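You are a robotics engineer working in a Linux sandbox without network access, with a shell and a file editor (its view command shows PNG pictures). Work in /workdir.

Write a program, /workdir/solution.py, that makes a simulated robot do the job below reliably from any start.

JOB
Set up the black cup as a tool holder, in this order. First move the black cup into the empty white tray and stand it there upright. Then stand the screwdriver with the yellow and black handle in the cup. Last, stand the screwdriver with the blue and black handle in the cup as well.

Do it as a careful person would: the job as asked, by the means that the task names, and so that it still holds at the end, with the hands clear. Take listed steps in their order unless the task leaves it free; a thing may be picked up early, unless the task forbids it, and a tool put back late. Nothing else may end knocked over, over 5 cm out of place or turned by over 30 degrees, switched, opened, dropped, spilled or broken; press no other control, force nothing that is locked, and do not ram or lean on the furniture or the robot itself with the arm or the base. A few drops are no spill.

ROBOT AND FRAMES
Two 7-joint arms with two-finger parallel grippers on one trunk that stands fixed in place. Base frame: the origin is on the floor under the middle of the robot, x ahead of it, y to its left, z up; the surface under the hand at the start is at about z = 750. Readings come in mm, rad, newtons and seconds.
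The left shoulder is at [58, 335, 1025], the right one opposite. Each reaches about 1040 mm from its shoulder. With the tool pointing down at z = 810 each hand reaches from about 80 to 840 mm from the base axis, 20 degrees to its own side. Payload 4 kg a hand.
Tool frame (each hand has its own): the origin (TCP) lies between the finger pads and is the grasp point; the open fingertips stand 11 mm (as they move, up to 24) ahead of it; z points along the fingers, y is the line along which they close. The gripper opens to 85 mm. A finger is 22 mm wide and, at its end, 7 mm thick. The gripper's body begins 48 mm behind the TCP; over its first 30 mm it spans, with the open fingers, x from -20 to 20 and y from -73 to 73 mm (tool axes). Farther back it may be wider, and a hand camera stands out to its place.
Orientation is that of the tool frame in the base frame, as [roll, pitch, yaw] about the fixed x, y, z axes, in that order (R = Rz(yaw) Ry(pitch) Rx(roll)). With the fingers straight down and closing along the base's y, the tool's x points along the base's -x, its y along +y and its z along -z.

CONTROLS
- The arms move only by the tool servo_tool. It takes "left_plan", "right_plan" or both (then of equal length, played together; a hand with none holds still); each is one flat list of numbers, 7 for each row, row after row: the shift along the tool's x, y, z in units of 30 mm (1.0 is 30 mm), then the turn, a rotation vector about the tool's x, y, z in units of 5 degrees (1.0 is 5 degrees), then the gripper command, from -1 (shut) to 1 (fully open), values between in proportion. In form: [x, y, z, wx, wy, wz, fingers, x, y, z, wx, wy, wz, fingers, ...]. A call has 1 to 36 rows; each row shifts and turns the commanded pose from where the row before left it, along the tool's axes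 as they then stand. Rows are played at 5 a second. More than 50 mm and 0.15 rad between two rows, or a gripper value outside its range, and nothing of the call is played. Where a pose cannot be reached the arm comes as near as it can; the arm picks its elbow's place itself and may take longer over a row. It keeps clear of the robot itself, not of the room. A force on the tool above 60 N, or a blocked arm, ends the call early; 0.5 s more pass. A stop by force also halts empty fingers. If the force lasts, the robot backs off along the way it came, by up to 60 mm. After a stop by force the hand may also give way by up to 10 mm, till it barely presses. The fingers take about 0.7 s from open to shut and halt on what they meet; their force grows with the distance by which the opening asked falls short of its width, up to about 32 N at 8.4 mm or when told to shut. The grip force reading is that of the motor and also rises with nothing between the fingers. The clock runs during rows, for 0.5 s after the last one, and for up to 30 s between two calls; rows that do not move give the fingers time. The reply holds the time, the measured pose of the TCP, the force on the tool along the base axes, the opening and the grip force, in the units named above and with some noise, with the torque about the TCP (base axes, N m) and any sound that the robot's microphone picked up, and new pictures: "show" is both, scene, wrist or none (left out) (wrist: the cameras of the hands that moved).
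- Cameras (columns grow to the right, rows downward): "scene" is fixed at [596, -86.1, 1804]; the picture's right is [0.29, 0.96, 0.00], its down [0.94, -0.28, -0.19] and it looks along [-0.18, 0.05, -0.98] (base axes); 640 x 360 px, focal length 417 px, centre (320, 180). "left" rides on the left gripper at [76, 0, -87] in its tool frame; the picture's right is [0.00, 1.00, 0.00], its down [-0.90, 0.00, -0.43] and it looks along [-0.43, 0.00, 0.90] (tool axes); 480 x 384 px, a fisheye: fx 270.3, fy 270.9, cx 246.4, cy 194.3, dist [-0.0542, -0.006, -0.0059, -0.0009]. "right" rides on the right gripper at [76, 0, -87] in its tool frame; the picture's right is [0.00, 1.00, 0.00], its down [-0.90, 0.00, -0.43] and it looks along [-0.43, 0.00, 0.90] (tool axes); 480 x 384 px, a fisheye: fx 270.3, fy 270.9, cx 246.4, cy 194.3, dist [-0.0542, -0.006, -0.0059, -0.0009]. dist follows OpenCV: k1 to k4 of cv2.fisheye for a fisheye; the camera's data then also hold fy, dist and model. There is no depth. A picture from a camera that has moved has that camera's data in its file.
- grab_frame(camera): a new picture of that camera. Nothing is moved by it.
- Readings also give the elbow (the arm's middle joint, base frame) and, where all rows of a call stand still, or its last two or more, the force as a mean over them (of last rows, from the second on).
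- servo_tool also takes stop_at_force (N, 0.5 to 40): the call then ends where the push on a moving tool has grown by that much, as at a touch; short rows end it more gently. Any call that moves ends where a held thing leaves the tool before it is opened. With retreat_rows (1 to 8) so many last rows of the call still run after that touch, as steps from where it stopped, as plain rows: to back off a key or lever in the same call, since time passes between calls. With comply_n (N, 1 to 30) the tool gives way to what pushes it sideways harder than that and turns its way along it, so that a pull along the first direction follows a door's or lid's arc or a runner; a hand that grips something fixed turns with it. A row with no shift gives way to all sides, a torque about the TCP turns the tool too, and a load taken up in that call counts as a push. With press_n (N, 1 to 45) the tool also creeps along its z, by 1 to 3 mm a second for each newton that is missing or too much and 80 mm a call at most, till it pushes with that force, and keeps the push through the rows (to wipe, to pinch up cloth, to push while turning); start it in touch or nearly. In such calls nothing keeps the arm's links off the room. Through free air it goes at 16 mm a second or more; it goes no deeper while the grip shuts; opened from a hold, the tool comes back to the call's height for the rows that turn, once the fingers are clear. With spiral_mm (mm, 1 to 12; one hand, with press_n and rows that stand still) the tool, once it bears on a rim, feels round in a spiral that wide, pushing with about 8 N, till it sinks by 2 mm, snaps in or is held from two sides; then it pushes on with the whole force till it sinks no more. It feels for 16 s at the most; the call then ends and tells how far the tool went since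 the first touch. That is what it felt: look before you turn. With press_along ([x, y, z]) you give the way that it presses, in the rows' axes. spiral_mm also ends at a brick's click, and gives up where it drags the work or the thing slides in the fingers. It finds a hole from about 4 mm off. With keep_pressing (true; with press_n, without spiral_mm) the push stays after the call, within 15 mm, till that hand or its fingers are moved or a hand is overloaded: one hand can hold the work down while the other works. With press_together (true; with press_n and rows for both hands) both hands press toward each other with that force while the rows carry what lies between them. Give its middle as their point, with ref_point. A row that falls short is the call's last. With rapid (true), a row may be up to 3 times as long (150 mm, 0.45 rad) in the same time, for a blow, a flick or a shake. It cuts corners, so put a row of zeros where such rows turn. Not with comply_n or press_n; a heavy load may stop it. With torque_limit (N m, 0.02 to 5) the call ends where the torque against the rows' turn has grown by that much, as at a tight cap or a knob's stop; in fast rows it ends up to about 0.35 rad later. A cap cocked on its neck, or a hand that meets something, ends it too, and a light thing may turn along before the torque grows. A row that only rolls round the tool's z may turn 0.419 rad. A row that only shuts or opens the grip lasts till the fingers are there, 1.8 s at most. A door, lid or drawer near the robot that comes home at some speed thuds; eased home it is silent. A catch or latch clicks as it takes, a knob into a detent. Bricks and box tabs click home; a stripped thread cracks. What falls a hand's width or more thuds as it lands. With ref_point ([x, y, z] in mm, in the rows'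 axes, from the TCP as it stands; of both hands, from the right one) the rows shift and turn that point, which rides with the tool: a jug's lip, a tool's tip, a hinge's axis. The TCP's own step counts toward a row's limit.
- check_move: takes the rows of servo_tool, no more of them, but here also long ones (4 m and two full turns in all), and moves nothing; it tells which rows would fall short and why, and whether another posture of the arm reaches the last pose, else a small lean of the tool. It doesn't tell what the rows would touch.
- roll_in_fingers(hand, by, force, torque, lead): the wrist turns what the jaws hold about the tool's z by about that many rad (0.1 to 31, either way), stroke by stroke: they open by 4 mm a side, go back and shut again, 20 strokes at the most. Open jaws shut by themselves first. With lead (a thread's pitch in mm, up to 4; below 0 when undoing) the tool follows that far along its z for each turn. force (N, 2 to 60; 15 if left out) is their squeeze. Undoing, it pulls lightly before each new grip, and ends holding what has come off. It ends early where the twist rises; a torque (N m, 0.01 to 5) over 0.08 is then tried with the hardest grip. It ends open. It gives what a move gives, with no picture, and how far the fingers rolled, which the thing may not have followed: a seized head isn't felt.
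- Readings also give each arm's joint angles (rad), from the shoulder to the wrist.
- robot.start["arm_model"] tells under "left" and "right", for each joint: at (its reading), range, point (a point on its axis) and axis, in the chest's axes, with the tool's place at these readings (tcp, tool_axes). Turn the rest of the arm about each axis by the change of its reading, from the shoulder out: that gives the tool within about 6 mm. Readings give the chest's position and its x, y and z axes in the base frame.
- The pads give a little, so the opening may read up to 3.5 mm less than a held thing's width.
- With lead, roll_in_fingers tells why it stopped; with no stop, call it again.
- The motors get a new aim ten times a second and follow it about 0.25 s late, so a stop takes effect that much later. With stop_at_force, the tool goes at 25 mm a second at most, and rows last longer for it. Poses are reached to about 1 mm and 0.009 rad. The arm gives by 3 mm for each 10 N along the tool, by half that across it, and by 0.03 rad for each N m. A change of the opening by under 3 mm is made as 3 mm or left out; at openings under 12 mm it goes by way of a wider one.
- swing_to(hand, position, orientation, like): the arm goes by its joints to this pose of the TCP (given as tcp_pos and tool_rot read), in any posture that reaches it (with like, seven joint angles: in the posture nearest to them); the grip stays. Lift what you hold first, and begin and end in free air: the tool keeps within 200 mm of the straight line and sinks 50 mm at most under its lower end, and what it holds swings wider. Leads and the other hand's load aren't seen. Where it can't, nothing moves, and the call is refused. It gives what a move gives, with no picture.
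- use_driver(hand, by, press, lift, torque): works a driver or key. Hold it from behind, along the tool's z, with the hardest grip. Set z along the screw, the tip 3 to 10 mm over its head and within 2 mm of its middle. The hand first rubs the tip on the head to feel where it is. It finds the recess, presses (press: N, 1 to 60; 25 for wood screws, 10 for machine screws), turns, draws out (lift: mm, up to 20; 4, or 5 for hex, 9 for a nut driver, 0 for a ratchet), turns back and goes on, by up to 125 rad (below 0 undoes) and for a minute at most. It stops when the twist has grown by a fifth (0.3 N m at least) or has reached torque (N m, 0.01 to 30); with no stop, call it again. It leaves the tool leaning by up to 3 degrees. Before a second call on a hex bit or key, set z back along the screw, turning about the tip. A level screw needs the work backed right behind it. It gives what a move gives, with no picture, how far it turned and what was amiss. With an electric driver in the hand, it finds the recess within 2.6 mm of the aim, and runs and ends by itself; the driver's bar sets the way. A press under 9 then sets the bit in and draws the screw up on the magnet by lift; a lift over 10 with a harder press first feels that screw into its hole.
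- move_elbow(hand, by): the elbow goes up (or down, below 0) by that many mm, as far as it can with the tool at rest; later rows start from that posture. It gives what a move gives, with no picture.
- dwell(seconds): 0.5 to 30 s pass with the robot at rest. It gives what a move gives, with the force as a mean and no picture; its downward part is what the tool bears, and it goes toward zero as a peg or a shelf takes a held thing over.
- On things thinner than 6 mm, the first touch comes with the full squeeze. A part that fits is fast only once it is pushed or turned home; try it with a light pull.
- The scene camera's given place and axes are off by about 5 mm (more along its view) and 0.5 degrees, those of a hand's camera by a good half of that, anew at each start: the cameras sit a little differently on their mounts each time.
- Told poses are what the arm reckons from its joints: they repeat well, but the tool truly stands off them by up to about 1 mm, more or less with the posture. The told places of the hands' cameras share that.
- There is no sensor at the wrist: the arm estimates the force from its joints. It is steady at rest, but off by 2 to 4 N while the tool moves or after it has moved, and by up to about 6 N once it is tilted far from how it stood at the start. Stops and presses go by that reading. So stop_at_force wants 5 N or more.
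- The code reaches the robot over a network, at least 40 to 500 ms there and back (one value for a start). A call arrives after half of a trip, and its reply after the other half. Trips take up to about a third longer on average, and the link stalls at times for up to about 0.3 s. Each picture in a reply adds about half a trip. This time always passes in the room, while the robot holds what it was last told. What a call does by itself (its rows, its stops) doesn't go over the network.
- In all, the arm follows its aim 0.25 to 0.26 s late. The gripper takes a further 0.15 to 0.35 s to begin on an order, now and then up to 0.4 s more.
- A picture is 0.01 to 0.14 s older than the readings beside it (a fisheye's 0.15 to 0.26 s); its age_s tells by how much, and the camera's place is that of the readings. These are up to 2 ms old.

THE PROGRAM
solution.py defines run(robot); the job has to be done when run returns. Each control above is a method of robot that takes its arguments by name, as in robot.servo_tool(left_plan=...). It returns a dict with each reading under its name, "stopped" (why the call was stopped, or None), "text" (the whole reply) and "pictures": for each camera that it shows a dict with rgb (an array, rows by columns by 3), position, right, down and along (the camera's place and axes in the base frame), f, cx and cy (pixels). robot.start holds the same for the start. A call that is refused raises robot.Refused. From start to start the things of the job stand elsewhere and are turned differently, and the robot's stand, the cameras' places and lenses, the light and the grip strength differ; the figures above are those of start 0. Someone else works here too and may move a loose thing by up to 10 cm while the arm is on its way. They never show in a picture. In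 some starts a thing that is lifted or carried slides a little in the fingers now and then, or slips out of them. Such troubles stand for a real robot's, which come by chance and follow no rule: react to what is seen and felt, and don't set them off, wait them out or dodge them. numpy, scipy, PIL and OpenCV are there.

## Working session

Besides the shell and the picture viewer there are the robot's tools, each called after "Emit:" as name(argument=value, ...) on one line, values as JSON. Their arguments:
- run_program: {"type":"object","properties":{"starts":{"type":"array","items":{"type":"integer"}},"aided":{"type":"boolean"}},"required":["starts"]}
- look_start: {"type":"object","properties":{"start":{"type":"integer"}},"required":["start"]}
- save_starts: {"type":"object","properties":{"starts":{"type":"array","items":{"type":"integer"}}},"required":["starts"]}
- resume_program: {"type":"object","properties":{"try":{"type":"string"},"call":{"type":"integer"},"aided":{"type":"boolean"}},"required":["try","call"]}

Start 0 reads:
time_s: 0.0
left_tcp_pos: [419.8, 188.0, 1105.8]
left_tool_rot: [3.141, -0.002, -3.14]
left_wrist_force: [0.0, 0.0, 0.0]
left_ft_torque: [0.0, 0.0, 0.0]
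left_finger_gap: 85.3
left_finger_force: 0.0
left_joint angles: [-0.403, 0.337, -1.096, 1.445, 0.297, 1.539, 2.461]
left_elbow: [179.9, 391.0, 1423.9]
right_tcp_pos: [353.9, -127.3, 1165.9]
right_tool_rot: [3.141, 0.0, 3.14]
right_wrist_force: [0.0, 0.0, 0.0]
right_ft_torque: [0.0, 0.0, 0.0]
right_finger_gap: 85.3
right_finger_force: 0.0
right_joint angles: [0.532, 0.108, -0.079, 1.361, 0.009, 1.674, 2.531]
right_elbow: [101.1, -312.0, 1443.1]
chest position: [0.2, 0.1, 1024.7]
chest axes: [[1.0, -0.0002, 0.0], [0.0002, 1.0, 0.0], [0.0, 0.0, 1.0]]
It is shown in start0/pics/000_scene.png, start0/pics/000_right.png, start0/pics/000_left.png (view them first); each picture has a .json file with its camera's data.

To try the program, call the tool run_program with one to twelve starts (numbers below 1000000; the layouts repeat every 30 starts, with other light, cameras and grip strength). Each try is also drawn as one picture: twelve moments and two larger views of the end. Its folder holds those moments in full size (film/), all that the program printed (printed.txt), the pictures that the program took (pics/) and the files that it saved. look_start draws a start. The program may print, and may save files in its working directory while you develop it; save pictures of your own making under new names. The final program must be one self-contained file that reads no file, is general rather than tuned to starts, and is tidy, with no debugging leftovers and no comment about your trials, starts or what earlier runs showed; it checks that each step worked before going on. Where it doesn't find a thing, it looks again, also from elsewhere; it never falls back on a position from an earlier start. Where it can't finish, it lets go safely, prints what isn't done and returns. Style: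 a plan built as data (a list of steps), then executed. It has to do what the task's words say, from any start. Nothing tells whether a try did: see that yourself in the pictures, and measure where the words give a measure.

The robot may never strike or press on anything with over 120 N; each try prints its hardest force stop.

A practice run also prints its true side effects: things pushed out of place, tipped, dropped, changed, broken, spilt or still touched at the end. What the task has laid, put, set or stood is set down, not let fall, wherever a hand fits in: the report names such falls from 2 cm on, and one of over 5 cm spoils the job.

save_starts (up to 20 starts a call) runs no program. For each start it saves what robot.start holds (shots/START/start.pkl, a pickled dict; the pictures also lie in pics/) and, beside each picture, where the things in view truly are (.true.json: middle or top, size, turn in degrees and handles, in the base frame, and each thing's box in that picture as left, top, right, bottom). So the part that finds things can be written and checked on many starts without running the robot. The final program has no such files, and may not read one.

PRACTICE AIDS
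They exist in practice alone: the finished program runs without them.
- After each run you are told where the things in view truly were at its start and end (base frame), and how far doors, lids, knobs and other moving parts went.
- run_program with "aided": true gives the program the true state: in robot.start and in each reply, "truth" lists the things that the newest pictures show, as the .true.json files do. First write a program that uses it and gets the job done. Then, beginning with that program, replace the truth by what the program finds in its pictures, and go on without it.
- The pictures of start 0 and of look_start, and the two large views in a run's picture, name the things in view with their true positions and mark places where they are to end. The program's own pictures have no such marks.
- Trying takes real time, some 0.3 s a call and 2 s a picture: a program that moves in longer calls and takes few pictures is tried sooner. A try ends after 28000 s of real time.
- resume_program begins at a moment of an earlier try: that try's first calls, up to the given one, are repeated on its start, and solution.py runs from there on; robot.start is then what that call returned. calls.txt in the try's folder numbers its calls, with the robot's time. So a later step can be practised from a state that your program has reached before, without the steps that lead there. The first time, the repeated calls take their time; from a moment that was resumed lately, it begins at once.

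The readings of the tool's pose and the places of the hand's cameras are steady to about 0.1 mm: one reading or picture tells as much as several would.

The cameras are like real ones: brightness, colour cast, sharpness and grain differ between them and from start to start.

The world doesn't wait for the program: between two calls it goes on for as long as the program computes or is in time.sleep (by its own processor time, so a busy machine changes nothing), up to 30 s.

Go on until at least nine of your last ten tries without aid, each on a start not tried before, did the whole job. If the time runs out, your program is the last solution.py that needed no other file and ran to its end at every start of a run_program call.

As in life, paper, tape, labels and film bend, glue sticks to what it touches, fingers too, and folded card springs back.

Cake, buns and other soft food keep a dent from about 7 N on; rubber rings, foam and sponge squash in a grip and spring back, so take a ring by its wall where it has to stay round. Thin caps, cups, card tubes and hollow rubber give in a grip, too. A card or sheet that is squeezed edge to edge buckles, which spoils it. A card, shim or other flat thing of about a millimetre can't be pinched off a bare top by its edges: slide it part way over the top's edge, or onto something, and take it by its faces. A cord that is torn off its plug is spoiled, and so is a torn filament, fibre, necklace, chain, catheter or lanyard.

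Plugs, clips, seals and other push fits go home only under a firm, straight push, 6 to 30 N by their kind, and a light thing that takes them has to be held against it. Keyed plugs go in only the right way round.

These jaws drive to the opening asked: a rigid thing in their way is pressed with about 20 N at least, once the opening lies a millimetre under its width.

```bash
cd /workdir; ls -laR . | head -50; cat start0/pics/*.json; nproc; free -g; python3 -c "import cv2, scipy, numpy; print(cv2.__version__, scipy.__version__, numpy.__version__)"; pip list 2>/dev/null
```

```text
.:
total 16
drwxr-xr-x  4 agent agent 4096 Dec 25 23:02 .
drwxr-xr-x 22 root  root  4096 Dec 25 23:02 ..
drwxr-xr-x  2 agent agent 4096 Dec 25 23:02 pics
drwxr-xr-x  3 agent agent 4096 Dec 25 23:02 start0

./pics:
total 8
drwxr-xr-x 2 agent agent 4096 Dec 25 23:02 .
drwxr-xr-x 4 agent agent 4096 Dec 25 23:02 ..

./start0:
total 12
drwxr-xr-x 3 agent agent 4096 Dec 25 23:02 .
drwxr-xr-x 4 agent agent 4096 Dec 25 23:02 ..
drwxr-xr-x 2 agent agent 4096 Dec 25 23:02 pics

./start0/pics:
total 864
drwxr-xr-x 2 agent agent   4096 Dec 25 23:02 .
drwxr-xr-x 3 agent agent   4096 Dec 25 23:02 ..
-rw-r--r-- 1 agent agent    273 Jan  1  1970 000_left.json
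-rw-r--r-- 1 agent agent 227840 Jan  1  1970 000_left.png
-rw-r--r-- 1 agent agent    269 Jan  1  1970 000_right.json
-rw-r--r-- 1 agent agent 300018 Jan  1  1970 000_right.png
-rw-r--r-- 1 agent agent    195 Jan  1  1970 000_scene.json
-rw-r--r-- 1 agent agent 328127 Jan  1  1970 000_scene.png
{"position": [344.3, 188.2, 1192.0], "right": [-0.0016, 1.0, -0.0015], "down": [0.9035, 0.0021, 0.4285], "along": [0.4285, -0.0007, -0.9035], "f": 270.3, "cx": 246.4, "cy": 194.3, "fy": 270.9, "dist": [-0.0542, -0.006, -0.0059, -0.0009], "model": "fisheye", "age_s": 0.232}{"position": [277.1, -126.5, 1251.6], "right": [0.0005, 1.0, -0.0012], "down": [0.9026, 0.0, 0.4303], "along": [0.4303, -0.0013, -0.9026], "f": 270.3, "cx": 246.4, "cy": 194.3, "fy": 270.9, "dist": [-0.0542, -0.006, -0.0059, -0.0009], "model": "fisheye", "age_s": 0.17}{"position": [596.0, -86.1, 1804.0], "right": [0.2864, 0.9581, 0.0], "down": [0.9412, -0.2814, -0.1871], "along": [-0.1793, 0.0536, -0.9823], "f": 416.9, "cx": 320.0, "cy": 180.0, "age_s": 0.134}2
               total        used        free      shared  buff/cache   available
Mem:               3           0           3           0           0           3
Swap:              0           0           0
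4.12.0 1.16.1 2.3.5
```

View /workdir/start0/pics/000_scene.png

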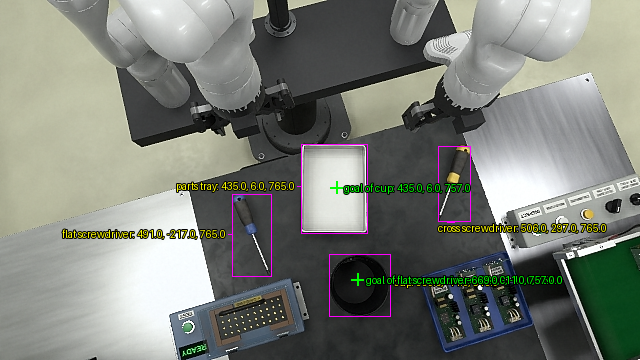

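View /workdir/start0/pics/000_right.png

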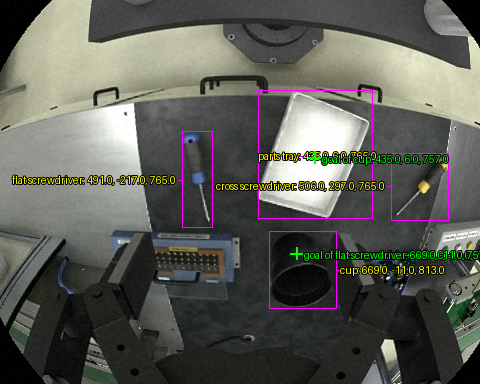

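View /workdir/start0/pics/000_left.png

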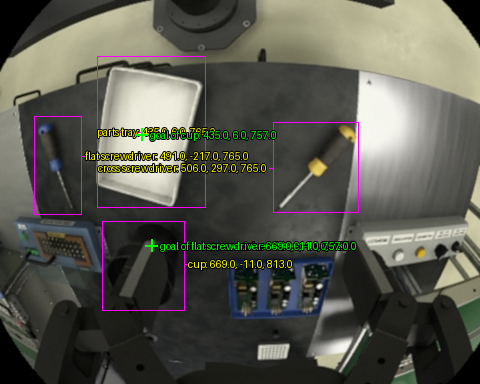

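Emit:
save_starts(starts=[0,1,2,3,4,5,6,7,8,9,10,11,12,13,14,15,16,17,18,19])

```text
shots/0: start.pkl, pics/000_scene.true.json, pics/000_right.true.json, pics/000_left.true.json
shots/1: start.pkl, pics/000_scene.true.json, pics/000_right.true.json, pics/000_left.true.json
shots/2: start.pkl, pics/000_scene.true.json, pics/000_right.true.json, pics/000_left.true.json
shots/3: start.pkl, pics/000_scene.true.json, pics/000_right.true.json, pics/000_left.true.json
shots/4: start.pkl, pics/000_scene.true.json, pics/000_right.true.json, pics/000_left.true.json
shots/5: start.pkl, pics/000_scene.true.json, pics/000_right.true.json, pics/000_left.true.json
shots/6: start.pkl, pics/000_scene.true.json, pics/000_right.true.json, pics/000_left.true.json
shots/7: start.pkl, pics/000_scene.true.json, pics/000_right.true.json, pics/000_left.true.json
shots/8: start.pkl, pics/000_scene.true.json, pics/000_right.true.json, pics/000_left.true.json
shots/9: start.pkl, pics/000_scene.true.json, pics/000_right.true.json, pics/000_left.true.json
shots/10: start.pkl, pics/000_scene.true.json, pics/000_right.true.json, pics/000_left.true.json
shots/11: start.pkl, pics/000_scene.true.json, pics/000_right.true.json, pics/000_left.true.json
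shots/12: start.pkl, pics/000_scene.true.json, pics/000_right.true.json, pics/000_left.true.json
shots/13: start.pkl, pics/000_scene.true.json, pics/000_right.true.json, pics/000_left.true.json
shots/14: start.pkl, pics/000_scene.true.json, pics/000_right.true.json, pics/000_left.true.json
shots/15: start.pkl, pics/000_scene.true.json, pics/000_right.true.json, pics/000_left.true.json
shots/16: start.pkl, pics/000_scene.true.json, pics/000_right.true.json, pics/000_left.true.json
shots/17: start.pkl, pics/000_scene.true.json, pics/000_right.true.json, pics/000_left.true.json
shots/18: start.pkl, pics/000_scene.true.json, pics/000_right.true.json, pics/000_left.true.json
shots/19: start.pkl, pics/000_scene.true.json, pics/000_right.true.json, pics/000_left.true.json
```

```bash
cd /workdir; ls -R shots/0; cat shots/0/pics/000_scene.true.json; echo; python3 -c "
import pickle
s=pickle.load(open('shots/0/start.pkl','rb'))
for k,v in s.items():
    if k=='pictures':
        for c,p in v.items(): print(c,{a:(b if a!='rgb' else b.shape) for a,b in p.items()})
    else: print(k,':',v)
"
```

```text
shots/0:
pics
start.pkl

shots/0/pics:
000_left.json
000_left.png
000_left.true.json
000_right.json
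000_right.png
000_right.true.json
000_scene.json
000_scene.png
000_scene.true.json
{"time_s": 0.0, "things": [{"name": "cup", "centre": [669.0, -11.0, 813.0], "size": [130.0, 130.0, 125.0], "yaw": -175.0, "tilt": 0, "foot_top_z": [750.0, 875.0], "box": [329, 254, 390, 316]}, {"name": "parts tray", "centre": [435.0, 6.0, 765.0], "size": [160.0, 220.0, 30.0], "yaw": 73.0, "tilt": 0, "foot_top_z": [750.0, 780.0], "box": [301, 144, 367, 233]}, {"name": "cross screwdriver", "centre": [506.0, 297.0, 765.0], "size": [204.0, 34.0, 31.0], "yaw": -37.0, "tilt": 0, "foot_top_z": [750.0, 781.0], "handles": [[461.0, 331.0, 765.0]], "box": [438, 146, 470, 221]}, {"name": "flat screwdriver", "centre": [491.0, -217.0, 765.0], "size": [214.0, 34.0, 31.0], "yaw": 7.0, "tilt": 0, "foot_top_z": [750.0, 781.0], "handles": [[431.0, -225.0, 765.0]], "box": [232, 194, 271, 276]}]}
stopped : None
text : time_s: 0.0
left_tcp_pos: [419.8, 188.0, 1105.8]
left_tool_rot: [3.141, -0.002, -3.14]
left_wrist_force: [0.0, 0.0, 0.0]
left_ft_torque: [0.0, 0.0, 0.0]
left_finger_gap: 85.3
left_finger_force: 0.0
left_joint angles: [-0.403, 0.337, -1.096, 1.445, 0.297, 1.539, 2.461]
left_elbow: [179.9, 391.0, 1423.9]
right_tcp_pos: [353.9, -127.3, 1165.9]
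right_tool_rot: [3.141, 0.0, 3.14]
right_wrist_force: [0.0, 0.0, 0.0]
right_ft_torque: [0.0, 0.0, 0.0]
right_finger_gap: 85.3
right_finger_force: 0.0
right_joint angles: [0.532, 0.108, -0.079, 1.361, 0.009, 1.674, 2.531]
right_elbow: [101.1, -312.0, 1443.1]
chest position: [0.2, 0.1, 1024.7]
chest axes: [[1.0, -0.0002, 0.0], [0.0002, 1.0, 0.0], [0.0, 0.0, 1.0]]
time_s : 0.0
left_tcp_pos : [419.8, 188.0, 1105.8]
left_tool_rot : [3.141, -0.002, -3.14]
left_wrist_force : [0.0, 0.0, 0.0]
left_ft_torque : [0.0, 0.0, 0.0]
left_finger_gap : 85.3
left_finger_force : 0.0
left_joint angles : [-0.403, 0.337, -1.096, 1.445, 0.297, 1.539, 2.461]
left_elbow : [179.9, 391.0, 1423.9]
right_tcp_pos : [353.9, -127.3, 1165.9]
right_tool_rot : [3.141, 0.0, 3.14]
right_wrist_force : [0.0, 0.0, 0.0]
right_ft_torque : [0.0, 0.0, 0.0]
right_finger_gap : 85.3
right_finger_force : 0.0
right_joint angles : [0.532, 0.108, -0.079, 1.361, 0.009, 1.674, 2.531]
right_elbow : [101.1, -312.0, 1443.1]
chest position : [0.2, 0.1, 1024.7]
chest axes : [[1.0, -0.0002, 0.0], [0.0002, 1.0, 0.0], [0.0, 0.0, 1.0]]
scene {'position': array([ 596. ,  -86.1, 1804. ]), 'right': array([0.2864, 0.9581, 0.    ]), 'down': array([ 0.9412, -0.2814, -0.1871]), 'along': array([-0.1793,  0.0536, -0.9823]), 'f': 416.9, 'cx': 320.0, 'cy': 180.0, 'age_s': 0.134, 'rgb': (360, 640, 3)}
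right {'position': array([ 277.1, -126.5, 1251.6]), 'right': array([ 5.0e-04,  1.0e+00, -1.2e-03]), 'down': array([0.9026, 0.    , 0.4303]), 'along': array([ 0.4303, -0.0013, -0.9026]), 'f': 270.3, 'cx': 246.4, 'cy': 194.3, 'fy': 270.9, 'dist': array([-0.0542, -0.006 , -0.0059, -0.0009]), 'model': 'fisheye', 'age_s': 0.17, 'rgb': (384, 480, 3)}
left {'position': array([ 344.3,  188.2, 1192. ]), 'right': array([-0.0016,  1.    , -0.0015]), 'down': array([0.9035, 0.0021, 0.4285]), 'along': array([ 4.285e-01, -7.000e-04, -9.035e-01]), 'f': 270.3, 'cx': 246.4, 'cy': 194.3, 'fy': 270.9, 'dist': array([-0.0542, -0.006 , -0.0059, -0.0009]), 'model': 'fisheye', 'age_s': 0.232, 'rgb': (384, 480, 3)}
arm_model : {'left': {'at': [-0.40282, 0.33737, -1.09572, 1.44601, 0.2974, 1.53921, 2.46109], 'range': [[-3.05433, 3.05433], [-2.19911, 2.19911], [-3.05433, 3.05433], [0.03491, 2.53073], [-3.05433, 3.05433], [-2.04204, 2.04204], [-3.05433, 3.05433]], 'point': [[60.0, 330.0, -128.4], [57.9, 334.9, 0.0], [119.4, 368.1, 198.5], [179.7, 390.6, 398.9], [338.1, 255.0, 394.0], [420.3, 188.4, 390.5], [420.0, 188.2, 223.1]], 'axis': [[0.0, 0.0, -1.0], [-0.3921, 0.9199, 0.0], [0.3045, 0.1298, 0.9436], [0.5927, 0.7498, -0.2943], [0.7778, -0.6277, -0.0327], [0.628, 0.7783, -0.0014], [-0.0017, -0.0005, -1.0]], 'slides': [False, False, False, False, False, False, False], 'tcp': [419.7, 188.1, 81.0], 'tool_axes': [[-1.0, -0.0015, 0.0017], [-0.0015, 1.0, -0.0005], [-0.0017, -0.0005, -1.0]]}, 'right': {'at': [0.53233, 0.10821, -0.07906, 1.36048, 0.0089, 1.67325, 2.53038], 'range': [[-3.05433, 3.05433], [-2.19911, 2.19911], [-3.05433, 3.05433], [0.03491, 2.53073], [-3.05433, 3.05433], [-2.04204, 2.04204], [-3.05433, 3.05433]], 'point': [[60.0, -330.0, -128.4], [62.7, -334.6, 0.0], [85.5, -328.6, 209.2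], [101.4, -311.8, 418.4], [267.7, -187.8, 439.7], [354.0, -127.3, 450.5], [353.9, -127.2, 283.1]], 'axis': [[0.0, 0.0, 1.0], [-0.5076, 0.8616, 0.0], [-0.093, -0.0548, -0.9942], [-0.5737, 0.819, 0.0085], [-0.8153, -0.57, -0.1022], [-0.573, 0.8196, -0.0004], [-0.0002, 0.0003, 1.0]], 'slides': [False, False, False, False, False, False, False], 'tcp': [353.9, -127.3, 141.0], 'tool_axes': [[-1.0, 0.001, -0.0002], [0.001, 1.0, -0.0003], [0.0002, -0.0003, -1.0]]}}
```

Emit:
save_starts(starts=[20,21,22,23,24,25,26,27,28,29,30,31,32,33,34,35,36,37,38,39])

```text
shots/20: start.pkl, pics/000_scene.true.json, pics/000_right.true.json, pics/000_left.true.json
shots/21: start.pkl, pics/000_scene.true.json, pics/000_right.true.json, pics/000_left.true.json
shots/22: start.pkl, pics/000_scene.true.json, pics/000_right.true.json, pics/000_left.true.json
shots/23: start.pkl, pics/000_scene.true.json, pics/000_right.true.json, pics/000_left.true.json
shots/24: start.pkl, pics/000_scene.true.json, pics/000_right.true.json, pics/000_left.true.json
shots/25: start.pkl, pics/000_scene.true.json, pics/000_right.true.json, pics/000_left.true.json
shots/26: start.pkl, pics/000_scene.true.json, pics/000_right.true.json, pics/000_left.true.json
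shots/27: start.pkl, pics/000_scene.true.json, pics/000_right.true.json, pics/000_left.true.json
shots/28: start.pkl, pics/000_scene.true.json, pics/000_right.true.json, pics/000_left.true.json
shots/29: start.pkl, pics/000_scene.true.json, pics/000_right.true.json, pics/000_left.true.json
shots/30: start.pkl, pics/000_scene.true.json, pics/000_right.true.json, pics/000_left.true.json
shots/31: start.pkl, pics/000_scene.true.json, pics/000_right.true.json, pics/000_left.true.json
shots/32: start.pkl, pics/000_scene.true.json, pics/000_right.true.json, pics/000_left.true.json
shots/33: start.pkl, pics/000_scene.true.json, pics/000_right.true.json, pics/000_left.true.json
shots/34: start.pkl, pics/000_scene.true.json, pics/000_right.true.json, pics/000_left.true.json
shots/35: start.pkl, pics/000_scene.true.json, pics/000_right.true.json, pics/000_left.true.json
shots/36: start.pkl, pics/000_scene.true.json, pics/000_right.true.json, pics/000_left.true.json
shots/37: start.pkl, pics/000_scene.true.json, pics/000_right.true.json, pics/000_left.true.json
shots/38: start.pkl, pics/000_scene.true.json, pics/000_right.true.json, pics/000_left.true.json
shots/39: start.pkl, pics/000_scene.true.json, pics/000_right.true.json, pics/000_left.true.json
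```

```bash
cd /workdir; cat > mont.py <<'E'
import pickle,json,numpy as np,cv2,sys
from PIL import Image
for part in range(4):
    ims=[]
    for i in range(part*9,part*9+9):
        s=pickle.load(open(f'shots/{i}/start.pkl','rb'))
        im=s['pictures']['scene']['rgb'].copy()
        cv2.putText(im,str(i),(5,25),0,0.8,(255,0,0),2)
        ims.append(im)
    Image.fromarray(np.vstack([np.hstack(ims[r*3:r*3+3]) for r in range(3)])).save(f'/tmp/m{part}.png')
for i in range(40):
    t={}
    for c in ['scene','left','right']:
        for th in json.load(open(f'shots/{i}/pics/000_{c}.true.json'))['things']: t[th['name']]=th
    s=pickle.load(open(f'shots/{i}/start.pkl','rb'))
    print(i,s['left_tcp_pos'],s['right_tcp_pos'],s['chest position'],s['pictures']['scene']['position'],s['pictures']['scene']['f'])
    for n,th in sorted(t.items()): print('    ',n,th['centre'],th['size'],th['yaw'],th['tilt'],th.get('handles',''))
E
python3 mont.py
```

```text
0 [419.8, 188.0, 1105.8] [353.9, -127.3, 1165.9] [0.2, 0.1, 1024.7] [ 596.   -86.1 1804. ] 416.9
     cross screwdriver [506.0, 297.0, 765.0] [204.0, 34.0, 31.0] -37.0 0 [[461.0, 331.0, 765.0]]
     cup [669.0, -11.0, 813.0] [130.0, 130.0, 125.0] -175.0 0 
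     flat screwdriver [491.0, -217.0, 765.0] [214.0, 34.0, 31.0] 7.0 0 [[431.0, -225.0, 765.0]]
     parts tray [435.0, 6.0, 765.0] [160.0, 220.0, 30.0] 73.0 0 
1 [349.7, 139.2, 1194.6] [432.9, -154.3, 1142.2] [0.0, 0.1, 1024.8] [ 886.8 -277.8 1839.8] 294.5
     cross screwdriver [622.0, 240.0, 765.0] [204.0, 34.0, 31.0] -90.0 0 [[622.0, 296.0, 765.0]]
     cup [991.0, -98.0, 813.0] [130.0, 130.0, 125.0] 165.0 0 
     flat screwdriver [482.0, -211.0, 765.0] [214.0, 34.0, 31.0] 60.0 0 [[452.0, -263.0, 765.0]]
     parts tray [489.0, 140.0, 765.0] [160.0, 220.0, 30.0] -10.0 0 Traceback (most recent call last):
  File "/workdir/mont.py", line 17, in <module>
    for n,th in sorted(t.items()): print('    ',n,th['centre'],th['size'],th['yaw'],th['tilt'],th.get('handles',''))
                                                               ~~^^^^^^^^
KeyError: 'size'
```

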